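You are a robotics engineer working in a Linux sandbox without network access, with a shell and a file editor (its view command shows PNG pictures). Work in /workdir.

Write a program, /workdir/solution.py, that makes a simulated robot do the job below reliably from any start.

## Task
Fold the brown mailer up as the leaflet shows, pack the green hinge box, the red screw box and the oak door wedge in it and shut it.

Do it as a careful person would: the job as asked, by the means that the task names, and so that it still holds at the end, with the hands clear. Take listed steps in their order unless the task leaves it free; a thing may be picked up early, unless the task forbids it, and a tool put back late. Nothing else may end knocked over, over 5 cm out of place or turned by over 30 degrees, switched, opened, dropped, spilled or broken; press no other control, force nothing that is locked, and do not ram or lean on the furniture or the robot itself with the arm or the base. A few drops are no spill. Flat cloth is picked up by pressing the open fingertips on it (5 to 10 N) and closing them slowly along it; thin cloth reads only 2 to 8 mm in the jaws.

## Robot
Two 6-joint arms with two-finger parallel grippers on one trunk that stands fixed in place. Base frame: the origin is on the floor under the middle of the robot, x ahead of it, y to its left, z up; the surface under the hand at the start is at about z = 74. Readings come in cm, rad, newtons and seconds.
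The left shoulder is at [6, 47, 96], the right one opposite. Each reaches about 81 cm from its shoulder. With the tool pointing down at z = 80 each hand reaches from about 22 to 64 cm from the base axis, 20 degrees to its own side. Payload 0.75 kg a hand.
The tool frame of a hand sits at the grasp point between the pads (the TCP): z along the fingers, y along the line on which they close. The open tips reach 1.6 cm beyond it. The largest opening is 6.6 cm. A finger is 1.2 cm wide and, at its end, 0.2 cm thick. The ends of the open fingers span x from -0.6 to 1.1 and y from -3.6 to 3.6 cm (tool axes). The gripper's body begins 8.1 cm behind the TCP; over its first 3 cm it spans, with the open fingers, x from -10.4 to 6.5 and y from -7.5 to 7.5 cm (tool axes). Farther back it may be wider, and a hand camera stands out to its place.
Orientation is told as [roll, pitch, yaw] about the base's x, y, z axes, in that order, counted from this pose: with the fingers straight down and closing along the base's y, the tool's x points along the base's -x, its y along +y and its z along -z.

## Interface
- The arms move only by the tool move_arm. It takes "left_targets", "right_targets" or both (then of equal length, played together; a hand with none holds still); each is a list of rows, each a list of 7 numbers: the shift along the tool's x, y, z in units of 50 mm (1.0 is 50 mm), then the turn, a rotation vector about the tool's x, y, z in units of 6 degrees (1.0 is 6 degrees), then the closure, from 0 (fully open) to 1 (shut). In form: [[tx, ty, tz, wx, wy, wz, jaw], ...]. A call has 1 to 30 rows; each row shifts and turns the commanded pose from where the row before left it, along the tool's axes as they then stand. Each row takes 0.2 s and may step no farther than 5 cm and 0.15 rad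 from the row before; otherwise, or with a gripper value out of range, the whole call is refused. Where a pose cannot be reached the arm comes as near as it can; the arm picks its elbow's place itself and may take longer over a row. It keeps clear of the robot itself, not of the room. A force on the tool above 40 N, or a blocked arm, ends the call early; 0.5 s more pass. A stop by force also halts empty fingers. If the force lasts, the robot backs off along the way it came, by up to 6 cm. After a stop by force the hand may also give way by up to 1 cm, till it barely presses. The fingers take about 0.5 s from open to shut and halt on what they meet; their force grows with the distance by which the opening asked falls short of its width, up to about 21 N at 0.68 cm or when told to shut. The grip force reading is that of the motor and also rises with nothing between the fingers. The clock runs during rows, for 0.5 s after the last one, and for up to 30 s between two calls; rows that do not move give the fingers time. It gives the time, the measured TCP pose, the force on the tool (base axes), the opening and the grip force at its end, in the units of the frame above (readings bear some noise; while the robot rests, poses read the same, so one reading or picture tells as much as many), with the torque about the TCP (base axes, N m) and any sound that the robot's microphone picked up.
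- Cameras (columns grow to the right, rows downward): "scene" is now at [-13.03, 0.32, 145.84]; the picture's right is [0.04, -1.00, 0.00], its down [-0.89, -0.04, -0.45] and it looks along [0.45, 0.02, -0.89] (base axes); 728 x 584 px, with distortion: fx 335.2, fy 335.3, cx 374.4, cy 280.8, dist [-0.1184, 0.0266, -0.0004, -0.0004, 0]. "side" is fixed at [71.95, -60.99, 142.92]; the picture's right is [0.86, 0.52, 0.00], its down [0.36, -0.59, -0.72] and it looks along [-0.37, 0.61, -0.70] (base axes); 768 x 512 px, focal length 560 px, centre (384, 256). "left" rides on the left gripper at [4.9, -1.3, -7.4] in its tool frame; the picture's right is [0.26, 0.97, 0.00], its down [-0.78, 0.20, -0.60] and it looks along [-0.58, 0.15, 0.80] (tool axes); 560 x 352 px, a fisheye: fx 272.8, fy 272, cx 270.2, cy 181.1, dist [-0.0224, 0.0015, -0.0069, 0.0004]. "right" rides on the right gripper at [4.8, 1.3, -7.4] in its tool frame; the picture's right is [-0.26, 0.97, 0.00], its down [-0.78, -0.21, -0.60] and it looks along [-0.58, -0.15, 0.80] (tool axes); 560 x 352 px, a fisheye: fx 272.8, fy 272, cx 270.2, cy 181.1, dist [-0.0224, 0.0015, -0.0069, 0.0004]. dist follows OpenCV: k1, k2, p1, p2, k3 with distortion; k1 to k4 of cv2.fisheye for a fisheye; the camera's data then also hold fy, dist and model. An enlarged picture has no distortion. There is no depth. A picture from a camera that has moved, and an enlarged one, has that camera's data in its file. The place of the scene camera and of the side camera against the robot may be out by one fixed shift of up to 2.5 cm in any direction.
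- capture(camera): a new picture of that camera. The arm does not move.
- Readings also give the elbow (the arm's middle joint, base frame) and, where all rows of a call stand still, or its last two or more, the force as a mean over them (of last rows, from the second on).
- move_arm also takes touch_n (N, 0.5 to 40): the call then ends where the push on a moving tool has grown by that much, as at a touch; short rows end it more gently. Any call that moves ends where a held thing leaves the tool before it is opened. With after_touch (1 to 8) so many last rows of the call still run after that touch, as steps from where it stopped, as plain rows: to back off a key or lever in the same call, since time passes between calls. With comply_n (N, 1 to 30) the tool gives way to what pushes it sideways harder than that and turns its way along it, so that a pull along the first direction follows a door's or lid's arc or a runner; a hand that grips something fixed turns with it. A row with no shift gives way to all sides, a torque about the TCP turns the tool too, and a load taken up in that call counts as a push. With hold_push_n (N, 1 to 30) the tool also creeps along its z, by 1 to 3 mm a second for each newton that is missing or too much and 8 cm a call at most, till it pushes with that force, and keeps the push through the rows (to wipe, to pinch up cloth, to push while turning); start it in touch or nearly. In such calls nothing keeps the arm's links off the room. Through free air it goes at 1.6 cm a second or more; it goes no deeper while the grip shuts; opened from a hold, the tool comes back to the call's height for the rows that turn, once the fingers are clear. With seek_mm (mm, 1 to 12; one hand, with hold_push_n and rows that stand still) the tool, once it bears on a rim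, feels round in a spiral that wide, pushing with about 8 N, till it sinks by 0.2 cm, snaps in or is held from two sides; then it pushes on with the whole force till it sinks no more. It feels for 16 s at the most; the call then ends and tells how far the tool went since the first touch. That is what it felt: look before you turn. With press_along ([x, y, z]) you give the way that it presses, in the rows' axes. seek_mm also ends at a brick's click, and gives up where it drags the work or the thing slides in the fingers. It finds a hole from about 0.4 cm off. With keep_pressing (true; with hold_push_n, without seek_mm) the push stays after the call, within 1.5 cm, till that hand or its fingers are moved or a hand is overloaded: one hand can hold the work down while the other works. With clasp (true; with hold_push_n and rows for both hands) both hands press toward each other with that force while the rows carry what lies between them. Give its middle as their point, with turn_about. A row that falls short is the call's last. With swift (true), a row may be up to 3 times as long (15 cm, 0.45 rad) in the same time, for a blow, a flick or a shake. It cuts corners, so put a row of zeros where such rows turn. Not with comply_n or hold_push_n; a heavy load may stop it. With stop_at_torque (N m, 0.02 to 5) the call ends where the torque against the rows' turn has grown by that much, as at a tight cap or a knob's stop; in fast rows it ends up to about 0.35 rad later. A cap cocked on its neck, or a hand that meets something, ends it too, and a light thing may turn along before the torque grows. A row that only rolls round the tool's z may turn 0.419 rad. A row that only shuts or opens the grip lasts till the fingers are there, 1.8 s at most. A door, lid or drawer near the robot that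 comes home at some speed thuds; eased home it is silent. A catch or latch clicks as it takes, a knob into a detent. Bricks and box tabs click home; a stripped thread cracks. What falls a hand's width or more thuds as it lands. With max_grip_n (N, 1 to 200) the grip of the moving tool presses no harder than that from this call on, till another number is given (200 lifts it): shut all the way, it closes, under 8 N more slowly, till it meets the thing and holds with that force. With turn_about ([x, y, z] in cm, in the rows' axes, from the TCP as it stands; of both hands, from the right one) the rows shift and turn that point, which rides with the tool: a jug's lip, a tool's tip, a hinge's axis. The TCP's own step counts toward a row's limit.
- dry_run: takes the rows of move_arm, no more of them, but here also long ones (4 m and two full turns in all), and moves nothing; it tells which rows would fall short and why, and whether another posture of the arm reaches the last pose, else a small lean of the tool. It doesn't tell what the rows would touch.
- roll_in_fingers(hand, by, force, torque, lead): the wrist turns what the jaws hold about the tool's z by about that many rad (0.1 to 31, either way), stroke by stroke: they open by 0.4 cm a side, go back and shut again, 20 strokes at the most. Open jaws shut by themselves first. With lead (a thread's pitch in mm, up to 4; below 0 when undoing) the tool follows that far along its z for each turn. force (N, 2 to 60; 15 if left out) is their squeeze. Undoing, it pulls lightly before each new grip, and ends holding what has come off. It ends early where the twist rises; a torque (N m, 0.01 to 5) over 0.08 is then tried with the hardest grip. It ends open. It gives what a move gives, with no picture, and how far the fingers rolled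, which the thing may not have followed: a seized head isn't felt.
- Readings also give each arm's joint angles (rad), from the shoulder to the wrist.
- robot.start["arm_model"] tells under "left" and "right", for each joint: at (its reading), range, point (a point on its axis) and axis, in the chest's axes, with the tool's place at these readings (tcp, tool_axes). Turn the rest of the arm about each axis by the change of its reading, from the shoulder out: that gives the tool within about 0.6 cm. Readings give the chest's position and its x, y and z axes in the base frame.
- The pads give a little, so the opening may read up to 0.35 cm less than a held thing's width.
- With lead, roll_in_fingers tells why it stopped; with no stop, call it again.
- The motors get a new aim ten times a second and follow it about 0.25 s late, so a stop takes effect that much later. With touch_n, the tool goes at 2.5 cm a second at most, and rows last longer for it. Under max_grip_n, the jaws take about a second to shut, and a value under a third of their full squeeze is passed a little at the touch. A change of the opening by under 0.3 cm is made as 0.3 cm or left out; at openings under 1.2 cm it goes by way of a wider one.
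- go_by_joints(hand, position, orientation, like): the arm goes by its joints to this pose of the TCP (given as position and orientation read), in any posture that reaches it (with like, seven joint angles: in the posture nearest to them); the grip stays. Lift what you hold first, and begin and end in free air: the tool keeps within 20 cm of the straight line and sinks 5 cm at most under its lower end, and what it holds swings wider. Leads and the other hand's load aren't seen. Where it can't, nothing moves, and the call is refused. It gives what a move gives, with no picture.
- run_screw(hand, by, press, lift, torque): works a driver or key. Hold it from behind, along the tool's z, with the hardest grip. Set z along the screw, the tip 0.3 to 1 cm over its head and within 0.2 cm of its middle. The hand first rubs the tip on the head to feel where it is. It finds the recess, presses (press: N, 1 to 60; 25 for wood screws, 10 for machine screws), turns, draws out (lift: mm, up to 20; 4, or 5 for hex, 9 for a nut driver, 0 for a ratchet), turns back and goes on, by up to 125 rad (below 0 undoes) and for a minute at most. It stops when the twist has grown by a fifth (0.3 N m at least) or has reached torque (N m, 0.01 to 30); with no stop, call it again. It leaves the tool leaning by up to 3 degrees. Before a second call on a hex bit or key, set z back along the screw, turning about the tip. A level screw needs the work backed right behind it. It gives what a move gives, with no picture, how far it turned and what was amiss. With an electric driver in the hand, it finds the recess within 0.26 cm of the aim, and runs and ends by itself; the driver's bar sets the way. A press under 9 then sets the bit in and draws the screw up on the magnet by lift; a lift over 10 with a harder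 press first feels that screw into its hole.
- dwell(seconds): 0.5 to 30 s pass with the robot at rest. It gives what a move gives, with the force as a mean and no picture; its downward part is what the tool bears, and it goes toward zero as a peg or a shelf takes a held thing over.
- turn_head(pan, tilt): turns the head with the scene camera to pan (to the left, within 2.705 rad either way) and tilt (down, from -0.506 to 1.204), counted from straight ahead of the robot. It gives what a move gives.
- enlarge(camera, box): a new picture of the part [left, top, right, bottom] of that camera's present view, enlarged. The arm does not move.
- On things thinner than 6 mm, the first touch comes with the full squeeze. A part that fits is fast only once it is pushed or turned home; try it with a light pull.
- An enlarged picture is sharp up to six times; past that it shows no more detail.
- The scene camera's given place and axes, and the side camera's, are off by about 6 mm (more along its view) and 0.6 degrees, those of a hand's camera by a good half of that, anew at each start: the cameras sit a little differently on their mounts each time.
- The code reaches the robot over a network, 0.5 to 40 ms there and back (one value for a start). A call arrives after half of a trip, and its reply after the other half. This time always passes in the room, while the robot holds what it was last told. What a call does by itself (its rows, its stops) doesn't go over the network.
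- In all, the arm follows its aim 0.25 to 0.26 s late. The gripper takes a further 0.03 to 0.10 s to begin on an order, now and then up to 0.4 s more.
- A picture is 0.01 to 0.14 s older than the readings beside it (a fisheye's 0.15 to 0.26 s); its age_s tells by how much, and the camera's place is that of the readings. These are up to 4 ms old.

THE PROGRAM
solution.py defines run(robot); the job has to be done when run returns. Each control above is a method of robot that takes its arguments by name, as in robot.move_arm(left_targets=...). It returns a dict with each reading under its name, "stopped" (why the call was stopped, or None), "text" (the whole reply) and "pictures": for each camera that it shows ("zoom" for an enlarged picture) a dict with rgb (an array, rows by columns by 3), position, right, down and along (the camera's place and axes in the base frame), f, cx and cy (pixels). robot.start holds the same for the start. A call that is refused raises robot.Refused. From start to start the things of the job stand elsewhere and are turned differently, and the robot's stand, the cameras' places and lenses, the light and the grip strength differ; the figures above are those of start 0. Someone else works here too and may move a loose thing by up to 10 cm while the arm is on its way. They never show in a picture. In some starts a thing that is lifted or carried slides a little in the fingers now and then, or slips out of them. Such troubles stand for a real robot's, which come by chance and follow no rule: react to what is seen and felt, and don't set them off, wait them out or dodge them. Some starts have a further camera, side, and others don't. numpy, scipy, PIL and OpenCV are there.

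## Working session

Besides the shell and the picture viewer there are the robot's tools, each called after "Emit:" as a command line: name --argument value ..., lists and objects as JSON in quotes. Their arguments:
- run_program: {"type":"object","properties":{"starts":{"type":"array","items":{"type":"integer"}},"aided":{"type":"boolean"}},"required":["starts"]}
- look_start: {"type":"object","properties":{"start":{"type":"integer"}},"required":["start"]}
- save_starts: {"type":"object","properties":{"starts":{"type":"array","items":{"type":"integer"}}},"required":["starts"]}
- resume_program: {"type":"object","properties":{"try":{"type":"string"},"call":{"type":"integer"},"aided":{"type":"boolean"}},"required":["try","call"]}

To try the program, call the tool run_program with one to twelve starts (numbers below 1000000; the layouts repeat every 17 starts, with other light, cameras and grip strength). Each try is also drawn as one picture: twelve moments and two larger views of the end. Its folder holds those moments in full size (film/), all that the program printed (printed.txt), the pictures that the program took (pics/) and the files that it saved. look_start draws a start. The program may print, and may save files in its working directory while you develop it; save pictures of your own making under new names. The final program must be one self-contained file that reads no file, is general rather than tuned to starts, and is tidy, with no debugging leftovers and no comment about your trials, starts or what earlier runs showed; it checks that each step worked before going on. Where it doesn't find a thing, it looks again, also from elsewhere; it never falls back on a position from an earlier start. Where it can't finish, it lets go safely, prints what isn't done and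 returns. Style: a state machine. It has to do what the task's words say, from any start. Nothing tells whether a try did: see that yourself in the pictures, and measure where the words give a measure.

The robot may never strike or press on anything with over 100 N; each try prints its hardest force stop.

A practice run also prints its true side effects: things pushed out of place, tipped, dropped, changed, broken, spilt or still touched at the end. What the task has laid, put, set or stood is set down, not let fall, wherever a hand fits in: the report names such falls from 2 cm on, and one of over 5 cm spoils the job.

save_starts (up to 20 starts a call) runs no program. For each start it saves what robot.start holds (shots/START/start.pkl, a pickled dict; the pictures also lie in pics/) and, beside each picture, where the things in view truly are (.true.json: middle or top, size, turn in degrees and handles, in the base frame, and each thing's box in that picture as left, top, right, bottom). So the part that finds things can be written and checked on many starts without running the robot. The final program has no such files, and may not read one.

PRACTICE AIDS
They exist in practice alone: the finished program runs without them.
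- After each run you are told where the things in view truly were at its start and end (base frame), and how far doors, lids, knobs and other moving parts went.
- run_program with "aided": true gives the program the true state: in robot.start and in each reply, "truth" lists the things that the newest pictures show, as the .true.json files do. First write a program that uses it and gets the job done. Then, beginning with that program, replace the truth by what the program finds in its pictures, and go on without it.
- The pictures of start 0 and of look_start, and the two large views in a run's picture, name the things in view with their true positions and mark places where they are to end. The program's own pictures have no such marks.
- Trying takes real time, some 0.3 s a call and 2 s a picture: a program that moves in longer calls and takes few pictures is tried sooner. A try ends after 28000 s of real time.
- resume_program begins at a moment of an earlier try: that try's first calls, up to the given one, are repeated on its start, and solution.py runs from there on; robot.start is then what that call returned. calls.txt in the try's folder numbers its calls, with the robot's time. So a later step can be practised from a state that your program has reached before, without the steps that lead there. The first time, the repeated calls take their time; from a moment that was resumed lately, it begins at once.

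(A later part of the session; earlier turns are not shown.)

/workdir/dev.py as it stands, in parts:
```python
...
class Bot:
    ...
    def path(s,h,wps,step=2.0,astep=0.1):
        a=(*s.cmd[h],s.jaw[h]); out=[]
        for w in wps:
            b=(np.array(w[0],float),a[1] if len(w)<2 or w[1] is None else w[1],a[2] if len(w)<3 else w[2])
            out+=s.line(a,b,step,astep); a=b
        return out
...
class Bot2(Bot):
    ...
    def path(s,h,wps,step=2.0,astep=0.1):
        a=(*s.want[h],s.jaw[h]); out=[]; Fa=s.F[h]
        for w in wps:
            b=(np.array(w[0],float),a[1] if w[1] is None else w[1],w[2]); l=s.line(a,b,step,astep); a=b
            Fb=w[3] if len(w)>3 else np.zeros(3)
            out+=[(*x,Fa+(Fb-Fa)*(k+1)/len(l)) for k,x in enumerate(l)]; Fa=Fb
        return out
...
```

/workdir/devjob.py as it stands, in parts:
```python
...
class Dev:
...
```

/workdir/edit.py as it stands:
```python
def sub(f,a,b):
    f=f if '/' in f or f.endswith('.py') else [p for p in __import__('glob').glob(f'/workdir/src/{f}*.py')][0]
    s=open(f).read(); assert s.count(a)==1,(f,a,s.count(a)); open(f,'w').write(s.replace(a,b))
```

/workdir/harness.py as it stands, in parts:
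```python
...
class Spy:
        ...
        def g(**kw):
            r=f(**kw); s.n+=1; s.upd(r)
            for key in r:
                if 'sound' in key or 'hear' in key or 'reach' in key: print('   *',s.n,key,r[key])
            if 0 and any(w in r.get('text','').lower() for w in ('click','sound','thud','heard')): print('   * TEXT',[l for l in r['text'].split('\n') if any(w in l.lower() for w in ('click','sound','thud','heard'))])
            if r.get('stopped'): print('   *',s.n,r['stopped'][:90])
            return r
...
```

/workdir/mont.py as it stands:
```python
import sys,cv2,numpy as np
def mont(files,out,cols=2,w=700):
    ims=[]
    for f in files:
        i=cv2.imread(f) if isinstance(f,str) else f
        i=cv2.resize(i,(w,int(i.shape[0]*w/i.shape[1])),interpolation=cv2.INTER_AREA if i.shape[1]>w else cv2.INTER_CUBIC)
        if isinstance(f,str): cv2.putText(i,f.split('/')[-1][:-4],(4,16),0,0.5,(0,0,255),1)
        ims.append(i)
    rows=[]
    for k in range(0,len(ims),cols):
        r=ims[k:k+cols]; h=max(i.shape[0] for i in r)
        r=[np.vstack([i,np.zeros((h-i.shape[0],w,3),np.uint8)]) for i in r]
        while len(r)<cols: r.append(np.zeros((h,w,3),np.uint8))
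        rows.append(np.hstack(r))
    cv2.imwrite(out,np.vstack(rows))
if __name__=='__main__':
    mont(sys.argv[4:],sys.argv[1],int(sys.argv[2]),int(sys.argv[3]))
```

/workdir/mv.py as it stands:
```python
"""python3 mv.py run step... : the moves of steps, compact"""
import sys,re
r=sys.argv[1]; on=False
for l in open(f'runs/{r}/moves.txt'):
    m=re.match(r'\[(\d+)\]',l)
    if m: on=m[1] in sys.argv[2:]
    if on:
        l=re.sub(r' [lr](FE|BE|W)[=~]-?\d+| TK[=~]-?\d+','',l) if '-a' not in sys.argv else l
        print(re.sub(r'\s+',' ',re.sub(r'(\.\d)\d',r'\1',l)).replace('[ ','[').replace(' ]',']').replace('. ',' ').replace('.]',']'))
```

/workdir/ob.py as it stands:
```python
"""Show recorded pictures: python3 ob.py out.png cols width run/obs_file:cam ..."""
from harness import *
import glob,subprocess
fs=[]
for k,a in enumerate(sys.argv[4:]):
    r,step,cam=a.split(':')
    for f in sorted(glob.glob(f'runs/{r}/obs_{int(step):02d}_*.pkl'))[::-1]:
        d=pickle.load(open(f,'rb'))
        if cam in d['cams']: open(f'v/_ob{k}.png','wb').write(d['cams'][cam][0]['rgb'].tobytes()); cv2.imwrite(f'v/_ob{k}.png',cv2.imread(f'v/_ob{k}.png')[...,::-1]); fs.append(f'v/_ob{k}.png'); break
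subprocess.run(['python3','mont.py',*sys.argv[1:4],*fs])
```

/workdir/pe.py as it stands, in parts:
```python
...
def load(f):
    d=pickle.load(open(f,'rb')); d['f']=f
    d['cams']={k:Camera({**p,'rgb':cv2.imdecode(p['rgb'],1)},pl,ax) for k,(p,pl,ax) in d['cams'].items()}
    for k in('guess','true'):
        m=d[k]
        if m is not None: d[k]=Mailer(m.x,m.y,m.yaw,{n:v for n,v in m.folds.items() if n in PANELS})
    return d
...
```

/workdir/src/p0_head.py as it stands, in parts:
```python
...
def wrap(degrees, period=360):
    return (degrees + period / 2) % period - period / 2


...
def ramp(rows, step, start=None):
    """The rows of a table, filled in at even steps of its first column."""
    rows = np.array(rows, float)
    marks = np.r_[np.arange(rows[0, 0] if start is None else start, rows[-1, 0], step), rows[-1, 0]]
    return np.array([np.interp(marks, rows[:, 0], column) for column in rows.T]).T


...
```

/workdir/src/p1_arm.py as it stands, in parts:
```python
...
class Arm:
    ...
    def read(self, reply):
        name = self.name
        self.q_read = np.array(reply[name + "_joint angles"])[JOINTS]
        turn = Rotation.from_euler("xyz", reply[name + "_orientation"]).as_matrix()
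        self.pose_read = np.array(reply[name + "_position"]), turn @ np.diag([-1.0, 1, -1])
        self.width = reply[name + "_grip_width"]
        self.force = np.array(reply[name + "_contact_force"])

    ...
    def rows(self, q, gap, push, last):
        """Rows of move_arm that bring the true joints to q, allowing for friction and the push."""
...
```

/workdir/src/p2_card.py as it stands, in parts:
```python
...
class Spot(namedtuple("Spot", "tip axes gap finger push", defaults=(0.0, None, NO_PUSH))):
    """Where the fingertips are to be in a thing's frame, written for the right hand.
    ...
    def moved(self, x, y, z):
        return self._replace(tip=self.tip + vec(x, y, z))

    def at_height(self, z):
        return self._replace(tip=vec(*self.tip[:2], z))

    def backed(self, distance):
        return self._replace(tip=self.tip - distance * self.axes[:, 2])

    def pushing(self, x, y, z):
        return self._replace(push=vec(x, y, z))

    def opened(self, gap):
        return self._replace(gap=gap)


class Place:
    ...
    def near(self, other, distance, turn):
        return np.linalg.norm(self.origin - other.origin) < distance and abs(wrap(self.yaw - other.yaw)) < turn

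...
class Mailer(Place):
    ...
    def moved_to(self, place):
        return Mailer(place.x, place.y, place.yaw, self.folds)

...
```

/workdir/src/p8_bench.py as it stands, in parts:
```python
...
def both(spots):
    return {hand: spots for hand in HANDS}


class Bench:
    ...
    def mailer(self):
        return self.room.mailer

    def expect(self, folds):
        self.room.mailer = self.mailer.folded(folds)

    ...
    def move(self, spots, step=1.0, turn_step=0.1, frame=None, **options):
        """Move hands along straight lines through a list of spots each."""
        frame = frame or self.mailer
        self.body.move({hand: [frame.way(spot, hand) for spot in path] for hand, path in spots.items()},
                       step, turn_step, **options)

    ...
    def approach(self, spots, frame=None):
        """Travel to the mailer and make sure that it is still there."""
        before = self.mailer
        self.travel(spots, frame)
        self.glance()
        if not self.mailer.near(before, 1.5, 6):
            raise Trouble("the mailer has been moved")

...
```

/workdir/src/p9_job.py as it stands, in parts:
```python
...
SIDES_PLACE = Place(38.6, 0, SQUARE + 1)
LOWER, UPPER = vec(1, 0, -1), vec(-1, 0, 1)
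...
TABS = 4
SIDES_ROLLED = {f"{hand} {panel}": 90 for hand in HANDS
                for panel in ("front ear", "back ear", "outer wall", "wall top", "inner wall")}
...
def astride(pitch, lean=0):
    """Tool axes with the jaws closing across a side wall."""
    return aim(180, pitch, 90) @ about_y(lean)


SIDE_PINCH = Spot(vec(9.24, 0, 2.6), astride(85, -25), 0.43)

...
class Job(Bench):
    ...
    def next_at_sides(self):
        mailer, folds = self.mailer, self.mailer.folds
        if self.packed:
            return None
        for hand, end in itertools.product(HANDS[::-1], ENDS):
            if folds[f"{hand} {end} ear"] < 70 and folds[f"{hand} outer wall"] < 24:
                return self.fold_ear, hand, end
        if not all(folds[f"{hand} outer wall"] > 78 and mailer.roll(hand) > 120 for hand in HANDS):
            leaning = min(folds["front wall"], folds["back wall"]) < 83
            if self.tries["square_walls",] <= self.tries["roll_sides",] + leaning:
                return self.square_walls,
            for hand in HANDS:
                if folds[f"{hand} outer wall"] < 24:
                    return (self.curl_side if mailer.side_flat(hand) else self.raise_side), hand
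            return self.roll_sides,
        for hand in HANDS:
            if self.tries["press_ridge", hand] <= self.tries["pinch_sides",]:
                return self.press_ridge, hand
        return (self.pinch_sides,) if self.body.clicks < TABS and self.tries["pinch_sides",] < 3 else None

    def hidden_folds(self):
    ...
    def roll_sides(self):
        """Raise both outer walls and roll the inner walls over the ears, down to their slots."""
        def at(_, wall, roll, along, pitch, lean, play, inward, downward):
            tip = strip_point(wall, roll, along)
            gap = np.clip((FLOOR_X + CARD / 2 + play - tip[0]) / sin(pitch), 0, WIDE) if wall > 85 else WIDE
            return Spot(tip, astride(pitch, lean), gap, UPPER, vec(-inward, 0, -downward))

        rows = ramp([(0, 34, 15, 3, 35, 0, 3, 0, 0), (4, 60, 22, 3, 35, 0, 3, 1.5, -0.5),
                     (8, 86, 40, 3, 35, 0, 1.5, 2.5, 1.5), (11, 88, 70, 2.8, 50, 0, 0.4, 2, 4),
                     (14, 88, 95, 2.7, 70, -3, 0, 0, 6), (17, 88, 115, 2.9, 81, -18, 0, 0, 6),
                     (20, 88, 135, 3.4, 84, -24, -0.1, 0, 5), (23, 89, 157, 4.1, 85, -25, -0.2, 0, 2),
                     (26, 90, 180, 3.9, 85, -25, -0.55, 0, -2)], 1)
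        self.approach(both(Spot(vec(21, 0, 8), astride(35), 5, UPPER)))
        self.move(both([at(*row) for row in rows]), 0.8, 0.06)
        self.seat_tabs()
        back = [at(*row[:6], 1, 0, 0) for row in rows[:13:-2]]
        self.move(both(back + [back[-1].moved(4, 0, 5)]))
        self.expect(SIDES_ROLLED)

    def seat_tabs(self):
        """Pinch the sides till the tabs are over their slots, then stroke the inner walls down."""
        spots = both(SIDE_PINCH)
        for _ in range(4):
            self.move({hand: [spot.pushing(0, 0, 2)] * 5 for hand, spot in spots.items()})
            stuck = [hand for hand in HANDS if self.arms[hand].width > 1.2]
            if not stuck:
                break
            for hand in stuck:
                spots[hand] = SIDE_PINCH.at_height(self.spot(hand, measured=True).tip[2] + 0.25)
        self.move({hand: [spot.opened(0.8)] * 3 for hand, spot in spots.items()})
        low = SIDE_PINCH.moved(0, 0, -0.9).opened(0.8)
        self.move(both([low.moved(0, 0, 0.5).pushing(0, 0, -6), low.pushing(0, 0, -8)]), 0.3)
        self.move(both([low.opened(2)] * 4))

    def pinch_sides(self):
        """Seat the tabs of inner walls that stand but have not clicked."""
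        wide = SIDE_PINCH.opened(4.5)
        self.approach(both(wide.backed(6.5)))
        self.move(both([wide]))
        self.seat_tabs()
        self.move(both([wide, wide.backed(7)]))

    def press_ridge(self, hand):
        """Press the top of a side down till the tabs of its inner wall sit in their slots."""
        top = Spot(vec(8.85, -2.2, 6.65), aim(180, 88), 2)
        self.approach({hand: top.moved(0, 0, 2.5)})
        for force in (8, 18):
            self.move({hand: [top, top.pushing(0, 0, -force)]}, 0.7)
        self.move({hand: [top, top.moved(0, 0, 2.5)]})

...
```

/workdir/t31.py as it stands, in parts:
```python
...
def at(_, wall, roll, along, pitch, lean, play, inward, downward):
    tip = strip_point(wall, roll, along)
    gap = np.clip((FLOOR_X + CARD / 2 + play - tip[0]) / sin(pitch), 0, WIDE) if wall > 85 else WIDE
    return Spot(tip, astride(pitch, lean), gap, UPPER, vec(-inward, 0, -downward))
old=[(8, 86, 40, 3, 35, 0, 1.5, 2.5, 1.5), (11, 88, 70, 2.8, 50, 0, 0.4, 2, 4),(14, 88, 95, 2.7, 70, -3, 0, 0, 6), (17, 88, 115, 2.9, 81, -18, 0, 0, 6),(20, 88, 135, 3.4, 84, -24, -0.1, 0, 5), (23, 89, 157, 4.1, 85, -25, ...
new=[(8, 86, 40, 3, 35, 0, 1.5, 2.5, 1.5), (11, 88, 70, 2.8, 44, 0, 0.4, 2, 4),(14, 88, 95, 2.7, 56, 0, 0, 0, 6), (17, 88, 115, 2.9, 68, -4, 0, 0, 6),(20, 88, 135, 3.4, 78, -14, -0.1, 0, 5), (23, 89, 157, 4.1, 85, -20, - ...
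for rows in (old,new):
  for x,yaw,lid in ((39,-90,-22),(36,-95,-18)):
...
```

```bash
cd /workdir && export OMP_NUM_THREADS=1 && sed -i 's/2.7, 56, 0,/2.7, 56, -5,/; s/2.9, 68, -4,/2.9, 68, -10,/; s/3.4, 78, -14,/3.4, 78, -16,/; s/for rows in (old,new)/for rows in (new,)/' t31.py && python3 t31.py && python3 - <<'E'
from edit import sub
s=open('src/p9_job.py').read()
a=s.index('        rows = ramp([(0, 34, 15, 3, 35'); b=s.index('    def press_ridge(self')
s=s[:a]+'''        rows = ramp([(0, 34, 15, 3, 35, 0, 3, 0, 0), (4, 60, 22, 3, 35, 0, 3, 1.5, -0.5),
                     (8, 86, 40, 3, 35, 0, 1.5, 2.5, 1.5), (11, 88, 70, 2.8, 44, 0, 0.4, 2, 4),
                     (14, 88, 95, 2.7, 56, -5, 0, 0, 6), (17, 88, 115, 2.9, 68, -10, 0, 0, 6),
                     (20, 88, 135, 3.4, 78, -16, -0.1, 0, 5), (23, 89, 157, 4.1, 85, -20, -0.2, 0, 2),
                     (26, 90, 180, 3.9, 85, -20, -0.55, 0, -2)], 1)
        self.approach(both(Spot(vec(21, 0, 8), astride(35), 5, UPPER)))
        self.move(both([at(*row) for row in rows]), 0.8, 0.06)
        self.seat_tabs()
        back = [at(*row[:6], 1, 0, 0) for row in rows[:13:-2]]
        self.move(both(back + [back[-1].moved(4, 0, 5)]))
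        self.expect(SIDES_ROLLED)

    def seat_tabs(self):
        """Pinch the sides till the tabs are over their slots, and bring the box to its place.

        Then each hand rocks inward, which draws the inner wall down along the outer one.
        """
        spots = both(SIDE_PINCH)
        for _ in range(4):
            self.move({hand: [spot.pushing(0, 0, 2)] * 5 for hand, spot in spots.items()})
            spots = {hand: SIDE_PINCH.at_height(self.spot(hand, measured=True).tip[2] + 0.25 * (arm.width > 1.2))
                     for hand, arm in self.arms.items()}
            if all(arm.width < 1.2 for arm in self.arms.values()):
                break
        self.room.mailer = self.mailer.moved_to(SIDES_PLACE)
        self.move({hand: [spot] for hand, spot in spots.items()}, 1.0, 0.04)
        for hand, spot in spots.items():
            rocked = spot._replace(axes=astride(97.5, -20))
            self.move({hand: [rocked] * 3}, turn_step=0.04)
            self.move({hand: [rocked.opened(2.2)] * 4})
            self.move({hand: [spot.opened(2.2)]})

    def pinch_sides(self):
        """Take the rolled sides anew."""
        wide = SIDE_PINCH.opened(4.5)
        self.approach(both(wide.backed(6.5)))
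        self.move(both([wide]))
        self.seat_tabs()
        self.move(both([wide, wide.backed(7)]))

'''+s[b:]
open('src/p9_job.py','w').write(s)
sub('p9','astride(85, -25), 0.43)','astride(85, -20), 0.43)')
sub('p9','''        if self.packed:
            return None
        for hand, end''','''        if self.packed:
            return None if len(self.packed) == len(ITEMS) or mailer.near(SIDES_PLACE, 3, 8) else (self.pinch_sides,)
        for hand, end''')
sub('p9','''        return (self.pinch_sides,) if self.body.clicks < TABS and self.tries["pinch_sides",] < 3 else None
''','''        loose = self.body.clicks < TABS and self.tries["pinch_sides",] < 3
        return (self.pinch_sides,) if loose or not mailer.near(SIDES_PLACE, 3, 8) else None
''')
E
cat > solution.py <<'E'
import sys; sys.path.insert(0,'/workdir')
from devjob import *
def run(robot): Dev(robot,ck=('075_start1',26),until=lambda l,k:k>28).run()
E
```

```text
-- 39
8 low [11.23  5.27] q4 [np.float64(0.78), np.float64(0.78)] 
11 low [10.13  4.86] q4 [np.float64(0.65), np.float64(0.65)] 
14 low [9.73 4.84] q4 [np.float64(0.47), np.float64(0.47)] 
17 low [9.73 4.55] q4 [np.float64(0.46), np.float64(0.46)] 
20 low [9.63 3.88] q4 [np.float64(0.53), np.float64(0.53)] 
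23 low [9.53 2.72] q4 [np.float64(0.62), np.float64(0.62)] 
26 low [9.18 2.52] q4 [np.float64(0.6), np.float64(0.6)] 
-- 36
8 low [11.23  5.27] q4 [np.float64(0.83), np.float64(0.71)] 
11 low [10.13  4.86] q4 [np.float64(0.69), np.float64(0.54)] r.d405/rW=1.5 l.d405/lW=1.5
14 low [9.73 4.84] q4 [np.float64(0.5), np.float64(0.34)] r.d405/rW=1.4 l.d405/lW=1.4
17 low [9.73 4.55] q4 [np.float64(0.45), np.float64(0.37)] 
20 low [9.63 3.88] q4 [np.float64(0.49), np.float64(0.52)] 
23 low [9.53 2.72] q4 [np.float64(0.56), np.float64(0.64)] 
26 low [9.18 2.52] q4 [np.float64(0.55), np.float64(0.62)] 
```

Emit:
resume_program --try "075_start1" --call 496 --aided true

```text
start 1: the program ran to its end; ended at 958 s after 38 calls; force stops 0; side effects: none; picture: runs/077_start1/film.png
truly, at the start (base frame, cm): brown mailer middle [50.9, -0.6, 74.1], turned 88.0 degrees; green hinge box middle [43.8, 22.9, 74.9], turned -96.0 degrees; brown mailer inside top [50.5, -0.6, 74.3], turned 88.0 degrees; red screw box middle [30.9, -27.8, 74.9], turned -154.0 degrees; oak door wedge middle [52.3, -35.0, 74.9], turned 153.0 degrees; brown mailer right lid wing middle [33.7, 10.7, 74.1], turned to 0.0 degrees (shut 90.0, open 0.0); brown mailer right back ear middle [42.5, 11.4, 74.1], turned to 0.0 degrees (shut 90.0, open 0.0); brown mailer lid middle [33.4, -0.1, 74.1], turned to -0.0 degrees (shut 90.0, open 0.0); brown mailer tuck flap middle [25.2, 0.1, 74.1], turned to -0.0 degrees (shut 90.0, open 0.0); brown mailer back wall middle [42.1, -0.4, 74.1], turned to -0.0 degrees (shut 90.0, open 0.0); brown mailer right outer wall middle [51.2, 12.1, 74.1], turned to -0.0 degrees (shut 90.0, open 0.0); brown mailer left inner wall middle [50.3,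 -20.3, 74.1], turned to 0.0 degrees (shut 90.0, open 0.0); brown mailer right wall top middle [51.3, 15.6, 74.1], turned to 0.0 degrees (shut 90.0, open 0.0); brown mailer left wall top middle [50.4, -16.8, 74.1], turned to 0.0 degrees (shut 90.0, open 0.0); brown mailer right inner wall middle [51.4, 19.0, 74.1], turned to 0.0 degrees (shut 90.0, open 0.0); brown mailer left back ear middle [41.9, -12.1, 74.1], turned to 0.0 degrees (shut 90.0, open 0.0)
truly, at the end (base frame, cm): brown mailer middle [38.7, -0.2, 74.1], turned -89.0 degrees; green hinge box middle [44.5, 41.5, 74.9], turned 1.0 degrees; brown mailer inside top [39.1, -0.2, 74.3], turned -89.0 degrees; red screw box middle [30.0, -42.0, 74.9], turned 178.0 degrees; oak door wedge middle [52.3, -35.0, 74.9], turned 153.0 degrees; brown mailer left lid wing middle [46.3, 10.6, 85.6], turned to 2.1 degrees (shut 90.0, open 0.0); brown mailer right lid wing middle [46.6, -10.9, 85.6], turned to 0.7 degrees (shut 90.0, open 0.0); brown mailer left wall top middle [38.6, 9.0, 80.5], turned to 90.1 degrees (shut 90.0, open 0.0); brown mailer right wall top middle [38.8, -9.5, 80.5], turned to 88.5 degrees (shut 90.0, open 0.0); brown mailer left outer wall middle [38.6, 9.4, 77.3], turned to 89.6 degrees (shut 90.0, open 0.0); brown mailer right outer wall middle [38.8, -9.8, 77.3], turned to 89.6 degrees (shut 90.0, open 0.0); brown mailer right front ear middle [35.6, -9.5, 77.2], turned to 89.5 degrees (shut 90.0, open 0.0); brown mailer left front ear middle [35.4, 9.0, 77.2], turned to 89.5 degrees (shut 90.0, open 0.0); brown mailer left inner wall middle [38.6, 8.7, 77.4], turned to 89.2 degrees (shut 90.0, open 0.0); brown mailer right inner wall middle [38.7, -9.1, 77.4], turned to 90.8 degrees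 (shut 90.0, open 0.0); brown mailer lid middle [46.5, -0.1, 85.5], turned to -21.8 degrees (shut 90.0, open 0.0)
truly, parts that move: brown mailer right lid wing turns from 90 (shut) to 0 (open) degrees: 0 at the start, 0 to 0.7 on the way, 0.7 at the end; brown mailer right back ear turns from 90 (shut) to 0 (open) degrees: 0 at the start, 0 to 90.2 on the way, 89.5 at the end; brown mailer lid turns from 90 (shut) to 0 (open) degrees: -0 at the start, -21.8 to -0 on the way, -21.8 at the end; brown mailer tuck flap turns from 90 (shut) to 0 (open) degrees: -0 at the start, -1.1 to -0 on the way, -1.1 at the end; brown mailer back wall turns from 90 (shut) to 0 (open) degrees: -0 at the start, -0 to 89.2 on the way, 89.2 at the end; brown mailer right outer wall turns from 90 (shut) to 0 (open) degrees: -0 at the start, -0 to 90.4 on the way, 89.6 at the end; brown mailer left inner wall turns from 90 (shut) to 0 (open) degrees: 0 at the start, 0 to 111.9 on the way, 89.2 at the end; brown mailer right wall top turns from 90 (shut) to 0 (open) degrees: 0 at the start, -0.3 to 89.1 on the way, 88.5 at the end
   * 503 heard click, click
   * 506 heard click, click
[26] @496 roll_sides t933: B=91 lid=-25 F=89 lO=89 lI=94 rO=90 rI=75 lFE=90 lBE=90 lW=-3 rFE=90 rBE=90 rW=-0 TK=2 rT=79 lT=79 |[39.1, -0.1, 0] -89 t0
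[27] @514 press_ridge left t947: B=91 lid=-25 F=89 lO=89 lI=93 rO=90 rI=94 lFE=90 lBE=90 lW=-0 rFE=90 rBE=90 rW=-1 TK=2 rT=79 lT=90 |[39.1, -0.1, 0] -89 t0
[28] @524 press_ridge right t958: B=92 lid=-27 F=90 lO=89 lI=94 rO=90 rI=94 lFE=90 lBE=90 lW=-1 rFE=90 rBE=90 rW=-1 TK=4 rT=88 lT=90 |[39.1, -0.1, 0] -89 t0
```

```bash
cd /workdir; head -20 runs/075_start1/log.txt | cut -c1-150; sed -n 90,106p runs/075_start1/calls.txt | cut -c1-200; ls runs/075_start1/obs_0[2345]*; cat src/p6_table.py
```

```text
[0] @0 survey t4: B=0 lid=0 F=0 lO=0 lI=0 rO=0 rI=0 lFE=0 lBE=0 lW=0 rFE=0 rBE=0 rW=0 TK=0  |[51.8, -0.3, 0] 88 t0
  cal [0.49 0.23 0.68] [-0.3  0.   0.3 -0.9 -0.7  0.6] [ 0.6  0.1  0.3 -1.2 -2.7  1.6]
[1] @4 calibrate t132: B=-0 lid=0 F=-0 lO=-0 lI=-0 rO=-0 rI=-0 lFE=-0 lBE=-0 lW=-1 rFE=-0 rBE=-1 rW=-0 TK=2  |[51.4, -0.4, 0] 89 t0
  item green hinge box [ 0.16 -0.12  0.32]
set_aside: the jaws missed the green hinge box
[2] @89 set_aside green hinge box t150: B=0 lid=-0 F=0 lO=0 lI=-0 rO=0 rI=-1 lFE=-1 lBE=-1 lW=-1 rFE=-0 rBE=-1 rW=-1 TK=9  |[51.1, -0.1, 0] 90 t0
  item green hinge box [-0.28  0.11  8.32]
  item green hinge box [ 0.07  0.06 -0.68]
[3] @104 set_aside green hinge box t184: B=1 lid=-1 F=0 lO=0 lI=-0 rO=1 rI=-1 lFE=0 lBE=0 lW=-1 rFE=0 rBE=-0 rW=-1 TK=4  |[51.1, -0.1, 0] 90 t0
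  item red screw box [-0.18  0.21  2.32]
[4] @128 set_aside red screw box t212: B=1 lid=-0 F=-0 lO=0 lI=-0 rO=0 rI=-1 lFE=-1 lBE=-1 lW=-2 rFE=-1 rBE=-2 rW=-2 TK=3  |[51.1, -0.1, 0] 90 t0
inspect: the mailer does not look as it should
[5] @149 place_blank t255: B=1 lid=-2 F=-0 lO=1 lI=-0 rO=0 rI=-0 lFE=1 lBE=-0 lW=0 rFE=-1 rBE=-2 rW=-3 TK=3  |[44.3, 4.5, 0] 141 t0
[6] @174 place_blank t283: B=-0 lid=1 F=-1 lO=-2 lI=2 rO=-2 rI=0 lFE=2 lBE=1 lW=1 rFE=-1 rBE=0 rW=-0 TK=-3  |[42.5, 5.8, 0] 178 t0
[7] @192 place_blank t313: B=-0 lid=1 F=0 lO=1 lI=-0 rO=-0 rI=0 lFE=1 lBE=2 lW=1 rFE=-1 rBE=0 rW=0 TK=-3  |[38.9, 4.5, 0] -140 t0
[8] @210 place_blank t332: B=-1 lid=1 F=1 lO=-0 lI=-0 rO=-0 rI=1 lFE=-0 lBE=1 lW=1 rFE=-0 rBE=1 rW=1 TK=-1  |[36.0, 1.2, 0] -100 t0
[9] @223 place_blank t352: B=-0 lid=1 F=1 lO=-0 lI=-0 rO=-1 rI=0 lFE=-1 lBE=-1 lW=-1 rFE=-2 rBE=-0 rW=0 TK=-0  |[34.7, 0.1, 0] -92 t0
[10] @236 lift_wing t380: B=-1 lid=2 F=1 lO=-0 lI=0 rO=-1 rI=0 lFE=-1 lBE=0 lW=13 rFE=-1 rBE=1 rW=0 TK=-2  |[34.7, 0.2, 0] -92 t0
[11] @252 raise_lid t434: B=49 lid=0 F=1 lO=-0 lI=-0 rO=-0 rI=0 lFE=-1 lBE=-0 lW=-2 rFE=-1 rBE=-1 rW=3 TK=18  |[34.5, 0.4, 0] -90 t0
[12] @274 slide_blank  t452: B=47 lid=-1 F=2 lO=0 lI=-0 rO=0 rI=-0 lFE=-1 lBE=-1 lW=-2 rFE=-1 rBE=0 rW=4 TK=21  |[39.0, 0.5, 0] -89 t0
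90 137.6 s move_arm
91 138.6 s dwell
92 138.7 s capture
93 139.7 s move_arm
94 140.8 s move_arm
95 142.1 s move_arm
96 143.2 s move_arm
97 144.6 s move_arm
98 145.7 s move_arm
99 147.0 s move_arm
100 149.1 s move_arm
101 150.2 s dwell
102 150.2 s capture
103 150.2 s capture
104 150.2 s enlarge
105 155.9 s move_arm
106 156.9 s dwell
runs/075_start1/obs_02_005.pkl
runs/075_start1/obs_02_006.pkl
runs/075_start1/obs_03_007.pkl
runs/075_start1/obs_03_008.pkl
runs/075_start1/obs_03_009.pkl
runs/075_start1/obs_04_010.pkl
runs/075_start1/obs_04_011.pkl
runs/075_start1/obs_05_012.pkl
runs/075_start1/obs_05_013.pkl
runs/075_start1/obs_05_014.pkl
runs/075_start1/obs_05_015.pkl
# --------------------------------------------------------------------------
# What else is on the table
# --------------------------------------------------------------------------

# colour: the mask that shows it; size: length, width and the heights of its two ends; slot: its X in the box.
Item = namedtuple("Item", "name colour size slot")
ITEMS = (Item("green hinge box", "green", (8.2, 4.2, 1.8, 1.8), -4.6),
         Item("oak door wedge", "card", (8.6, 3.0, 1.9, 0.2), 5.1),
         Item("red screw box", "red", (5.8, 3.6, 1.8, 1.8), 0.55))


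def item_corners(item, place):
    length, width, *heights = item.size
    corners = [(end * length / 2, side * width / 2, z)
               for end, height in zip((-1, 1), heights) for side in (-1, 1) for z in (0, height)]
    return corners @ place.axes.T + place.origin


class TopView:
    """A picture redrawn as if all in it lay flat on the table; rows run along x and columns along y."""

    CORNER, SIZE, SCALE = vec(10, -66), (90, 132), 5

    def __init__(self, camera, mailer):
        self.camera, colours = camera, Colours(camera.picture["rgb"])
        self.x, self.y = np.indices(np.multiply(self.SIZE, self.SCALE)) / self.SCALE + self.CORNER[:, None, None]
        pixels = camera.project(np.stack([self.x, self.y, np.full_like(self.x, TABLE_Z)], -1)).reshape(*self.x.shape, 2)
        self.table, card, green, red = (sample(mask, pixels) > 0.4
                                        for mask in (colours.table, colours.card, colours.green, colours.red))
        self.mailer = self.grown(sum(self.cover(outline) for outline in mailer.outlines().values()), 0.8)
        card = cv2.morphologyEx((card & ~self.mailer).astype(np.uint8), cv2.MORPH_OPEN, np.ones((5, 5))) > 0
        self.masks = {"green": green, "red": red, "card": card}

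    def grown(self, mask, distance):
        return cv2.distanceTransform((mask == 0).astype(np.uint8), cv2.DIST_L2, 3) <= distance * self.SCALE

    def cover(self, points):
        """The part of the view that a convex thing hides."""
        eye = self.camera.place
        flat = eye[:2] + (points - eye)[:, :2] * ((eye[2] - TABLE_Z) / np.maximum(eye[2] - points[:, 2:], 0.5))
        hull = cv2.convexHull(np.round((flat - self.CORNER)[:, ::-1] * self.SCALE * 16).astype(np.int32))
        return cv2.fillConvexPoly(np.zeros(self.x.shape, np.uint8), hull, 1, shift=4) > 0

    def blobs(self, mask):
        """Connected parts of a mask, the largest first."""
        count, labels, stats, _ = cv2.connectedComponentsWithStats(mask.astype(np.uint8))
        return [labels == k for k in sorted(range(1, count), key=lambda k: -stats[k, cv2.CC_STAT_AREA])[:12]]

    def near_edge(self):
        """The x from which on the table is seen."""
        bare = (self.table | self.mailer).sum(1) < 55 * self.SCALE
        return self.x[bare & (self.x[:, 0] < 35), 0].max(initial=self.CORNER[0])

    def leaflet_foot(self):
        """The x at which the leaflet stands, from the brown drawings low on it."""
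        drawings = self.masks["card"] & (self.x > 52) & (np.abs(self.y) < 40)
        return min((self.x[blob].min() for blob in self.blobs(drawings) if blob.sum() > 48 * self.SCALE ** 2),
                   default=80) - 2.5

    def find(self, item, region):
        """Where an item lies within a region of the view, or None. Parts of it may be hidden."""
        mask = self.masks[item.colour] & region
        area = item.size[0] * item.size[1] * self.SCALE ** 2
        best, best_score = None, 0.25 * area
        for blob in self.blobs(self.grown(mask, 0.8))[:5]:
            hull = cv2.convexHull(cv2.findNonZero((blob & mask).astype(np.uint8)))
            solid = cv2.fillConvexPoly(np.zeros(mask.shape, np.uint8), hull, 1) > 0
            if not 0.25 * area < solid.sum() < 3.5 * area:
                continue
            evidence = np.where(solid, 1, -self.table.astype(np.int8))

            def score(x):
                covered = evidence[self.cover(item_corners(item, Place(*x)))]
                return covered.sum() - 0.1 * len(covered) - np.sum(solid) + np.sum(covered > 0)

            starts = sorted((vec(self.x[solid].mean(), self.y[solid].mean(), yaw) for yaw in range(0, 360, 20)), key=score)
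            x = max((climb(score, start, (0.8, 0.8, 8), 3) for start in starts[-3:]), key=score)
            if score(x) > best_score:
                best, best_score = Place(*x), score(x)
        return best
```

```bash
cd /workdir && python3 ob.py v/a.png 3 520 075_start1:2:hand 075_start1:3:hand 075_start1:2:left
```

```text
(no output)
```

View /workdir/v/a.png

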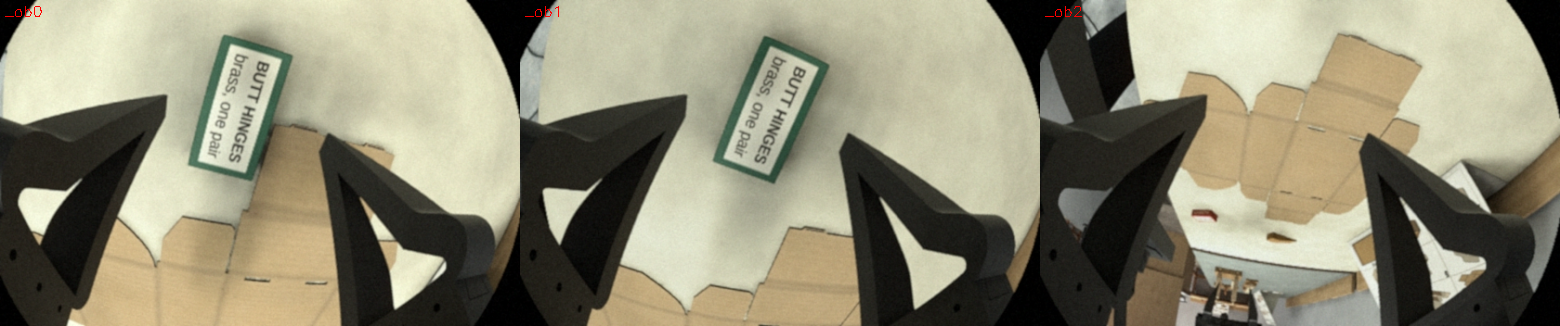

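```bash
cd /workdir && export OMP_NUM_THREADS=1 && python3 - <<'E'
from harness import *
for f in sorted(glob.glob('runs/075_start1/obs_0[2-9]*')):
    d=pickle.load(open(f,'rb')); g=d['items']['green hinge box']
    p=lambda m: m and vec(m.x,m.y,wrap(m.yaw))
    print(f[-10:-4],d['kind'],g['centre'],g['yaw'],'guess',p(d['guess']),'true',p(d['true']),'got',p(d['got']))
E
python3 mv.py 075_start1 5 6 7
```

```text
02_005 item [43.8, 22.9, 74.9] -96.0 guess [51.42 -0.37 88.67] true [51.39 -0.37 88.95] got [ 44.17  22.93 -95.  ]
02_006 inspect [41.6, 30.7, 74.9] -98.0 guess [51.42 -0.37 88.67] true [51.09 -0.07 90.68] got [51.11 -0.08 90.23]
03_007 item [41.6, 30.7, 74.9] -98.0 guess [51.11 -0.08 90.23] true [51.09 -0.07 90.68] got [ 41.44  30.93 -89.  ]
03_008 item [41.6, 30.7, 74.9] -98.0 guess [51.11 -0.08 90.23] true [51.09 -0.07 90.68] got [ 41.78  30.88 -98.  ]
03_009 inspect [44.5, 41.5, 74.9] 1.0 guess [51.11 -0.08 90.23] true [51.09 -0.07 90.68] got [51.08 -0.07 90.23]
04_010 item [44.5, 41.5, 74.9] 1.0 guess [51.08 -0.07 90.23] true [51.09 -0.07 90.68] got [  31.54  -27.59 -151.  ]
04_011 inspect [44.5, 41.5, 74.9] 1.0 guess [51.08 -0.07 90.23] true [51.09 -0.07 90.68] got [51.1 -0.1 90.2]
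05_012 track [44.5, 41.5, 74.9] 1.0 guess [51.1 -0.1 90.2] true [51.09 -0.07 90.68] got [51.11 -0.08 90.21]
05_013 inspect [44.5, 41.5, 74.9] 1.0 guess [ 41.38   4.34 154.21] true [ 44.23   4.45 141.41] got None
05_014 track [44.5, 41.5, 74.9] 1.0 guess [ 44.5    4.69 141.25] true [ 44.23   4.45 141.49] got [ 44.38   4.52 140.92]
05_015 inspect [44.5, 41.5, 74.9] 1.0 guess [ 44.38   4.52 140.92] true [ 44.23   4.45 141.41] got [ 44.3   4.5 141.1]
06_016 track [44.5, 41.5, 74.9] 1.0 guess [ 44.3   4.5 141.1] true [ 44.23   4.45 141.47] got [ 44.36   4.52 140.89]
06_017 inspect [44.5, 41.5, 74.9] 1.0 guess [  37.27    4.41 -155.11] true [ 42.52   5.73 178.46] got [ 42.47   5.85 178.12]
06_018 inspect [44.5, 41.5, 74.9] 1.0 guess [ 42.47   5.85 178.12] true [ 42.52   5.73 178.46] got [ 42.5    5.85 178.09]
07_019 track [44.5, 41.5, 74.9] 1.0 guess [ 42.5    5.85 178.09] true [ 42.52   5.73 178.46] got [ 42.57   5.87 178.19]
07_020 inspect [44.5, 41.5, 74.9] 1.0 guess [  35.07    2.32 -117.81] true [  38.93    4.39 -140.15] got [  38.99    4.44 -140.34]
07_021 inspect [44.5, 41.5, 74.9] 1.0 guess [  38.99    4.44 -140.34] true [  38.93    4.39 -140.1 ] got [  38.94    4.45 -140.3 ]
08_022 track [44.5, 41.5, 74.9] 1.0 guess [  38.94    4.45 -140.3 ] true [  38.93    4.39 -140.15] got [  39.05    4.43 -140.33]
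08_023 inspect [44.5, 41.5, 74.9] 1.0 guess [ 34.58   0.07 -90.03] true [ 35.97   1.05 -99.27] got [ 36.01   1.16 -99.56]
09_024 track [44.5, 41.5, 74.9] 1.0 guess [ 36.01   1.16 -99.56] true [ 35.97   1.05 -99.2 ] got [ 36.05   1.14 -99.52]
09_025 inspect [44.5, 41.5, 74.9] 1.0 guess [ 34.54  -0.01 -89.96] true [ 34.68   0.03 -91.21] got [ 34.67   0.14 -91.68]
[5] place_blank @149 
 153 l[-7.8 0.0 0.8]<[9 0 1.4] F[-1 2 2] w0.0 r[-7.5 9.5 1.4]<[9 0 1.4] F[0 0 2] w0.0 |[50.6, -0.3, 74.2] 90 t0 
 154 l[-7.6 -0.1 0.4]<[9 0 0.0] F[-6 6 10] w0.0 r[-7.5 9.6 0.4]<[9 0 0.0] F[-4 3 10] w0.0 |[50.6, -0.3, 74.1] 90 t0 
 155 l[-7.7 -0.1 0.4]<[9 0 0.4] F[-1 1 16] w0.0 r[-7.5 9.6 0.4]<[9 0 0.4] F[4 -4 13] w0.0 |[50.6, -0.3, 74.1] 90 t0 
 157 l[-9.6 2.9 4.1]<[9 0 4.3] F[0 0 -3] w0.0 r[-7.6 9.6 3.9]<[9 0 4.3] F[0 -0 -3] w0.0 |[43.8, 4.3, 74.2] 141 t0 
[6] place_blank @174 
 178 l[-1.1 -4.2 1.1]<[9 0 1.4] F[1 1 1] w0.0 r[-1.3 13.5 1.3]<[9 0 1.4] F[-0 -0 1] w0.0 |[43.8, 4.3, 74.2] 141 t0 
 179 l[-1.1 -4.3 0.5]<[9 0 0.0] F[-6 -1 12] w0.0 r[-1.2 13.7 0.4]<[9 0 0.0] F[-0 7 13] w0.0 |[43.8, 4.3, 74.1] 141 t0 
 180 l[-1.1 -4.3 0.4]<[9 0 0.5] F[2 1 17] w0.0 r[-1.2 13.7 0.4]<[9 0 0.4] F[-0 0 15] w0.0 |[43.8, 4.3, 74.1] 141 t0 
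 182 l[-7.5 -2.2 4.1]<[9 0 4.3] F[-0 -1 -3] w0.0 r[-2.1 13.6 3.9]<[9 0 4.3] F[-1 -0 -4] w0.0 |[42.1, 5.6, 74.2] 178 t0 
[7] place_blank @192 
 196 l[4.6 -3.1 1.1]<[9 0 1.4] F[1 1 2] w0.0 r[4.2 12.4 1.5]<[9 0 1.4] F[-1 -2 2] w0.0 |[42.1, 5.6, 74.2] 178 t0 
 197 l[4.5 -3.1 0.5]<[9 0 0.0] F[-3 -3 12] w0.0 r[4.3 12.5 0.5]<[9 0 0.0] F[4 5 11] w0.0 |[42.1, 5.6, 74.1] 178 t0 
 198 l[4.5 -3.1 0.5]<[9 0 0.5] F[3 4 13] w0.0 r[4.3 12.5 0.5]<[9 0 0.5] F[-1 -2 10] w0.0 |[42.1, 5.6, 74.1] 178 t0 
 200 l[-0.4 -5.3 4.0]<[9 0 4.3] F[-0 0 -3] w0.0 r[3.7 12.8 3.9]<[9 0 4.3] F[-1 0 -2] w0.0 |[38.5, 4.3, 74.2] -141 t0 
```

```bash
cd /workdir; cat > solution.py <<'E'
import sys; sys.path.insert(0,'/workdir')
from devjob import *
def run(robot): Dev(robot,ck=('075_start1',30),until=lambda l,k:k>40 or 'pack' in l).run()
E
```

```text
(no output)
```

Emit:
resume_program --try "075_start1" --call 564 --aided true

```text
start 1: the program ran to its end; ended at 1306 s after 101 calls; force stops 0; side effects: none; picture: runs/078_start1/film.png
truly, at the start (base frame, cm): brown mailer middle [50.9, -0.6, 74.1], turned 88.0 degrees; green hinge box middle [43.8, 22.9, 74.9], turned -96.0 degrees; brown mailer inside top [50.5, -0.6, 74.3], turned 88.0 degrees; red screw box middle [30.9, -27.8, 74.9], turned -154.0 degrees; oak door wedge middle [52.3, -35.0, 74.9], turned 153.0 degrees; brown mailer right lid wing middle [33.7, 10.7, 74.1], turned to 0.0 degrees (shut 90.0, open 0.0); brown mailer right back ear middle [42.5, 11.4, 74.1], turned to 0.0 degrees (shut 90.0, open 0.0); brown mailer lid middle [33.4, -0.1, 74.1], turned to -0.0 degrees (shut 90.0, open 0.0); brown mailer tuck flap middle [25.2, 0.1, 74.1], turned to -0.0 degrees (shut 90.0, open 0.0); brown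 mailer back wall middle [42.1, -0.4, 74.1], turned to -0.0 degrees (shut 90.0, open 0.0); brown mailer right outer wall middle [51.2, 12.1, 74.1], turned to -0.0 degrees (shut 90.0, open 0.0); brown mailer left inner wall middle [50.3, -20.3, 74.1], turned to 0.0 degrees (shut 90.0, open 0.0); brown mailer right wall top middle [51.3, 15.6, 74.1], turned to 0.0 degrees (shut 90.0, open 0.0); brown mailer left wall top middle [50.4, -16.8, 74.1], turned to 0.0 degrees (shut 90.0, open 0.0); brown mailer right inner wall middle [51.4, 19.0, 74.1], turned to 0.0 degrees (shut 90.0, open 0.0); brown mailer left back ear middle [41.9, -12.1, 74.1], turned to 0.0 degrees (shut 90.0, open 0.0)
truly, at the end (base frame, cm): brown mailer middle [38.2, 0.9, 74.1], turned -88.0 degrees; green hinge box middle [44.5, 41.5, 74.9], turned 1.0 degrees; brown mailer inside top [38.6, 0.9, 74.3], turned -88.0 degrees; red screw box middle [30.0, -42.0, 74.9], turned 178.0 degrees; oak door wedge middle [52.3, -35.0, 74.9], turned 153.0 degrees; brown mailer right wall top middle [38.6, -12.8, 79.4], turned to 1.0 degrees (shut 90.0, open 0.0); brown mailer left lid wing middle [45.2, 11.9, 85.7], turned to 1.9 degrees (shut 90.0, open 0.0); brown mailer right inner wall middle [38.5, -11.0, 82.0], turned to 77.8 degrees (shut 90.0, open 0.0); brown mailer left wall top middle [37.9, 10.1, 80.5], turned to 77.1 degrees (shut 90.0, open 0.0); brown mailer left front ear middle [34.8, 10.0, 77.1], turned to 89.5 degrees (shut 90.0, open 0.0); brown mailer left outer wall middle [37.9, 10.5, 77.3], turned to 89.7 degrees (shut 90.0, open 0.0); brown mailer left inner wall middle [37.9, 9.8, 77.5], turned to 102.1 degrees (shut 90.0, open 0.0); brown mailer right outer wall middle [38.5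, -10.7, 76.6], turned to 51.7 degrees (shut 90.0, open 0.0); brown mailer right lid wing middle [45.9, -9.7, 85.7], turned to 0.5 degrees (shut 90.0, open 0.0); brown mailer left back ear middle [41.0, 10.2, 77.1], turned to 89.5 degrees (shut 90.0, open 0.0); brown mailer right front ear middle [35.3, -8.5, 77.1], turned to 89.0 degrees (shut 90.0, open 0.0)
truly, parts that move: brown mailer right lid wing turns from 90 (shut) to 0 (open) degrees: 0 at the start, 0 to 0.7 on the way, 0.5 at the end; brown mailer right back ear turns from 90 (shut) to 0 (open) degrees: 0 at the start, 0 to 123.3 on the way, 90.2 at the end; brown mailer lid turns from 90 (shut) to 0 (open) degrees: -0 at the start, -22.3 to -0 on the way, -21.2 at the end; brown mailer tuck flap turns from 90 (shut) to 0 (open) degrees: -0 at the start, -0 to -0 on the way, -0 at the end; brown mailer back wall turns from 90 (shut) to 0 (open) degrees: -0 at the start, -0 to 91.2 on the way, 91.2 at the end; brown mailer right outer wall turns from 90 (shut) to 0 (open) degrees: -0 at the start, -0 to 91.2 on the way, 51.7 at the end; brown mailer left inner wall turns from 90 (shut) to 0 (open) degrees: 0 at the start, 0 to 110.2 on the way, 102.1 at the end; brown mailer right wall top turns from 90 (shut) to 0 (open) degrees: 0 at the start, -16.6 to 69.9 on the way, 1 at the end
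   * 572 heard click, click
[30] @564 roll_sides t1104: B=93 lid=-26 F=89 lO=89 lI=94 rO=49 rI=48 lFE=90 lBE=90 lW=-2 rFE=90 rBE=90 rW=-1 TK=3 lT=79 |[39.4, 0.3, 0] -89 t0
[31] @583 square_walls t1156: B=92 lid=-24 F=91 lO=89 lI=94 rO=48 rI=47 lFE=90 lBE=90 lW=0 rFE=90 rBE=90 rW=-0 TK=3 lT=78 |[39.3, 0.4, 0] -89 t0
   * 614 left hand out of reach, approached as far as the arm can row 1 (row 1: the arm can't take that pose from this posture; short by 0.0 cm and 0.07 rad)
roll_sides: the left hand fell short
[32] @603 roll_sides t1198: B=94 lid=-27 F=92 lO=89 lI=94 rO=48 rI=43 lFE=90 lBE=90 lW=-2 rFE=90 rBE=90 rW=-2 TK=4 lT=78 |[38.7, 1.1, 0] -90 t0
[33] @623 square_walls t1250: B=93 lid=-25 F=92 lO=89 lI=71 rO=47 rI=43 lFE=90 lBE=90 lW=0 rFE=90 rBE=90 rW=0 TK=4 lT=77 |[38.6, 1.4, 0] -88 t0
   * 647 stopped in row 6 (right hand): the held thing left the tool; the commanded pose is now the
   * 655 left hand out of reach, approached as far as the arm can row 1 (row 1: the arm can't take that pose from this posture; short by 0.0 cm and 0.07 rad)
roll_sides: the left hand fell short
[34] @643 roll_sides t1297: B=94 lid=-26 F=91 lO=90 lI=94 rO=47 rI=41 lFE=90 lBE=90 lW=-1 rFE=90 rBE=90 rW=-1 TK=4 lT=77 |[38.6, 1.1, 0] -88 t0
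Not done: ('square_walls',)
```

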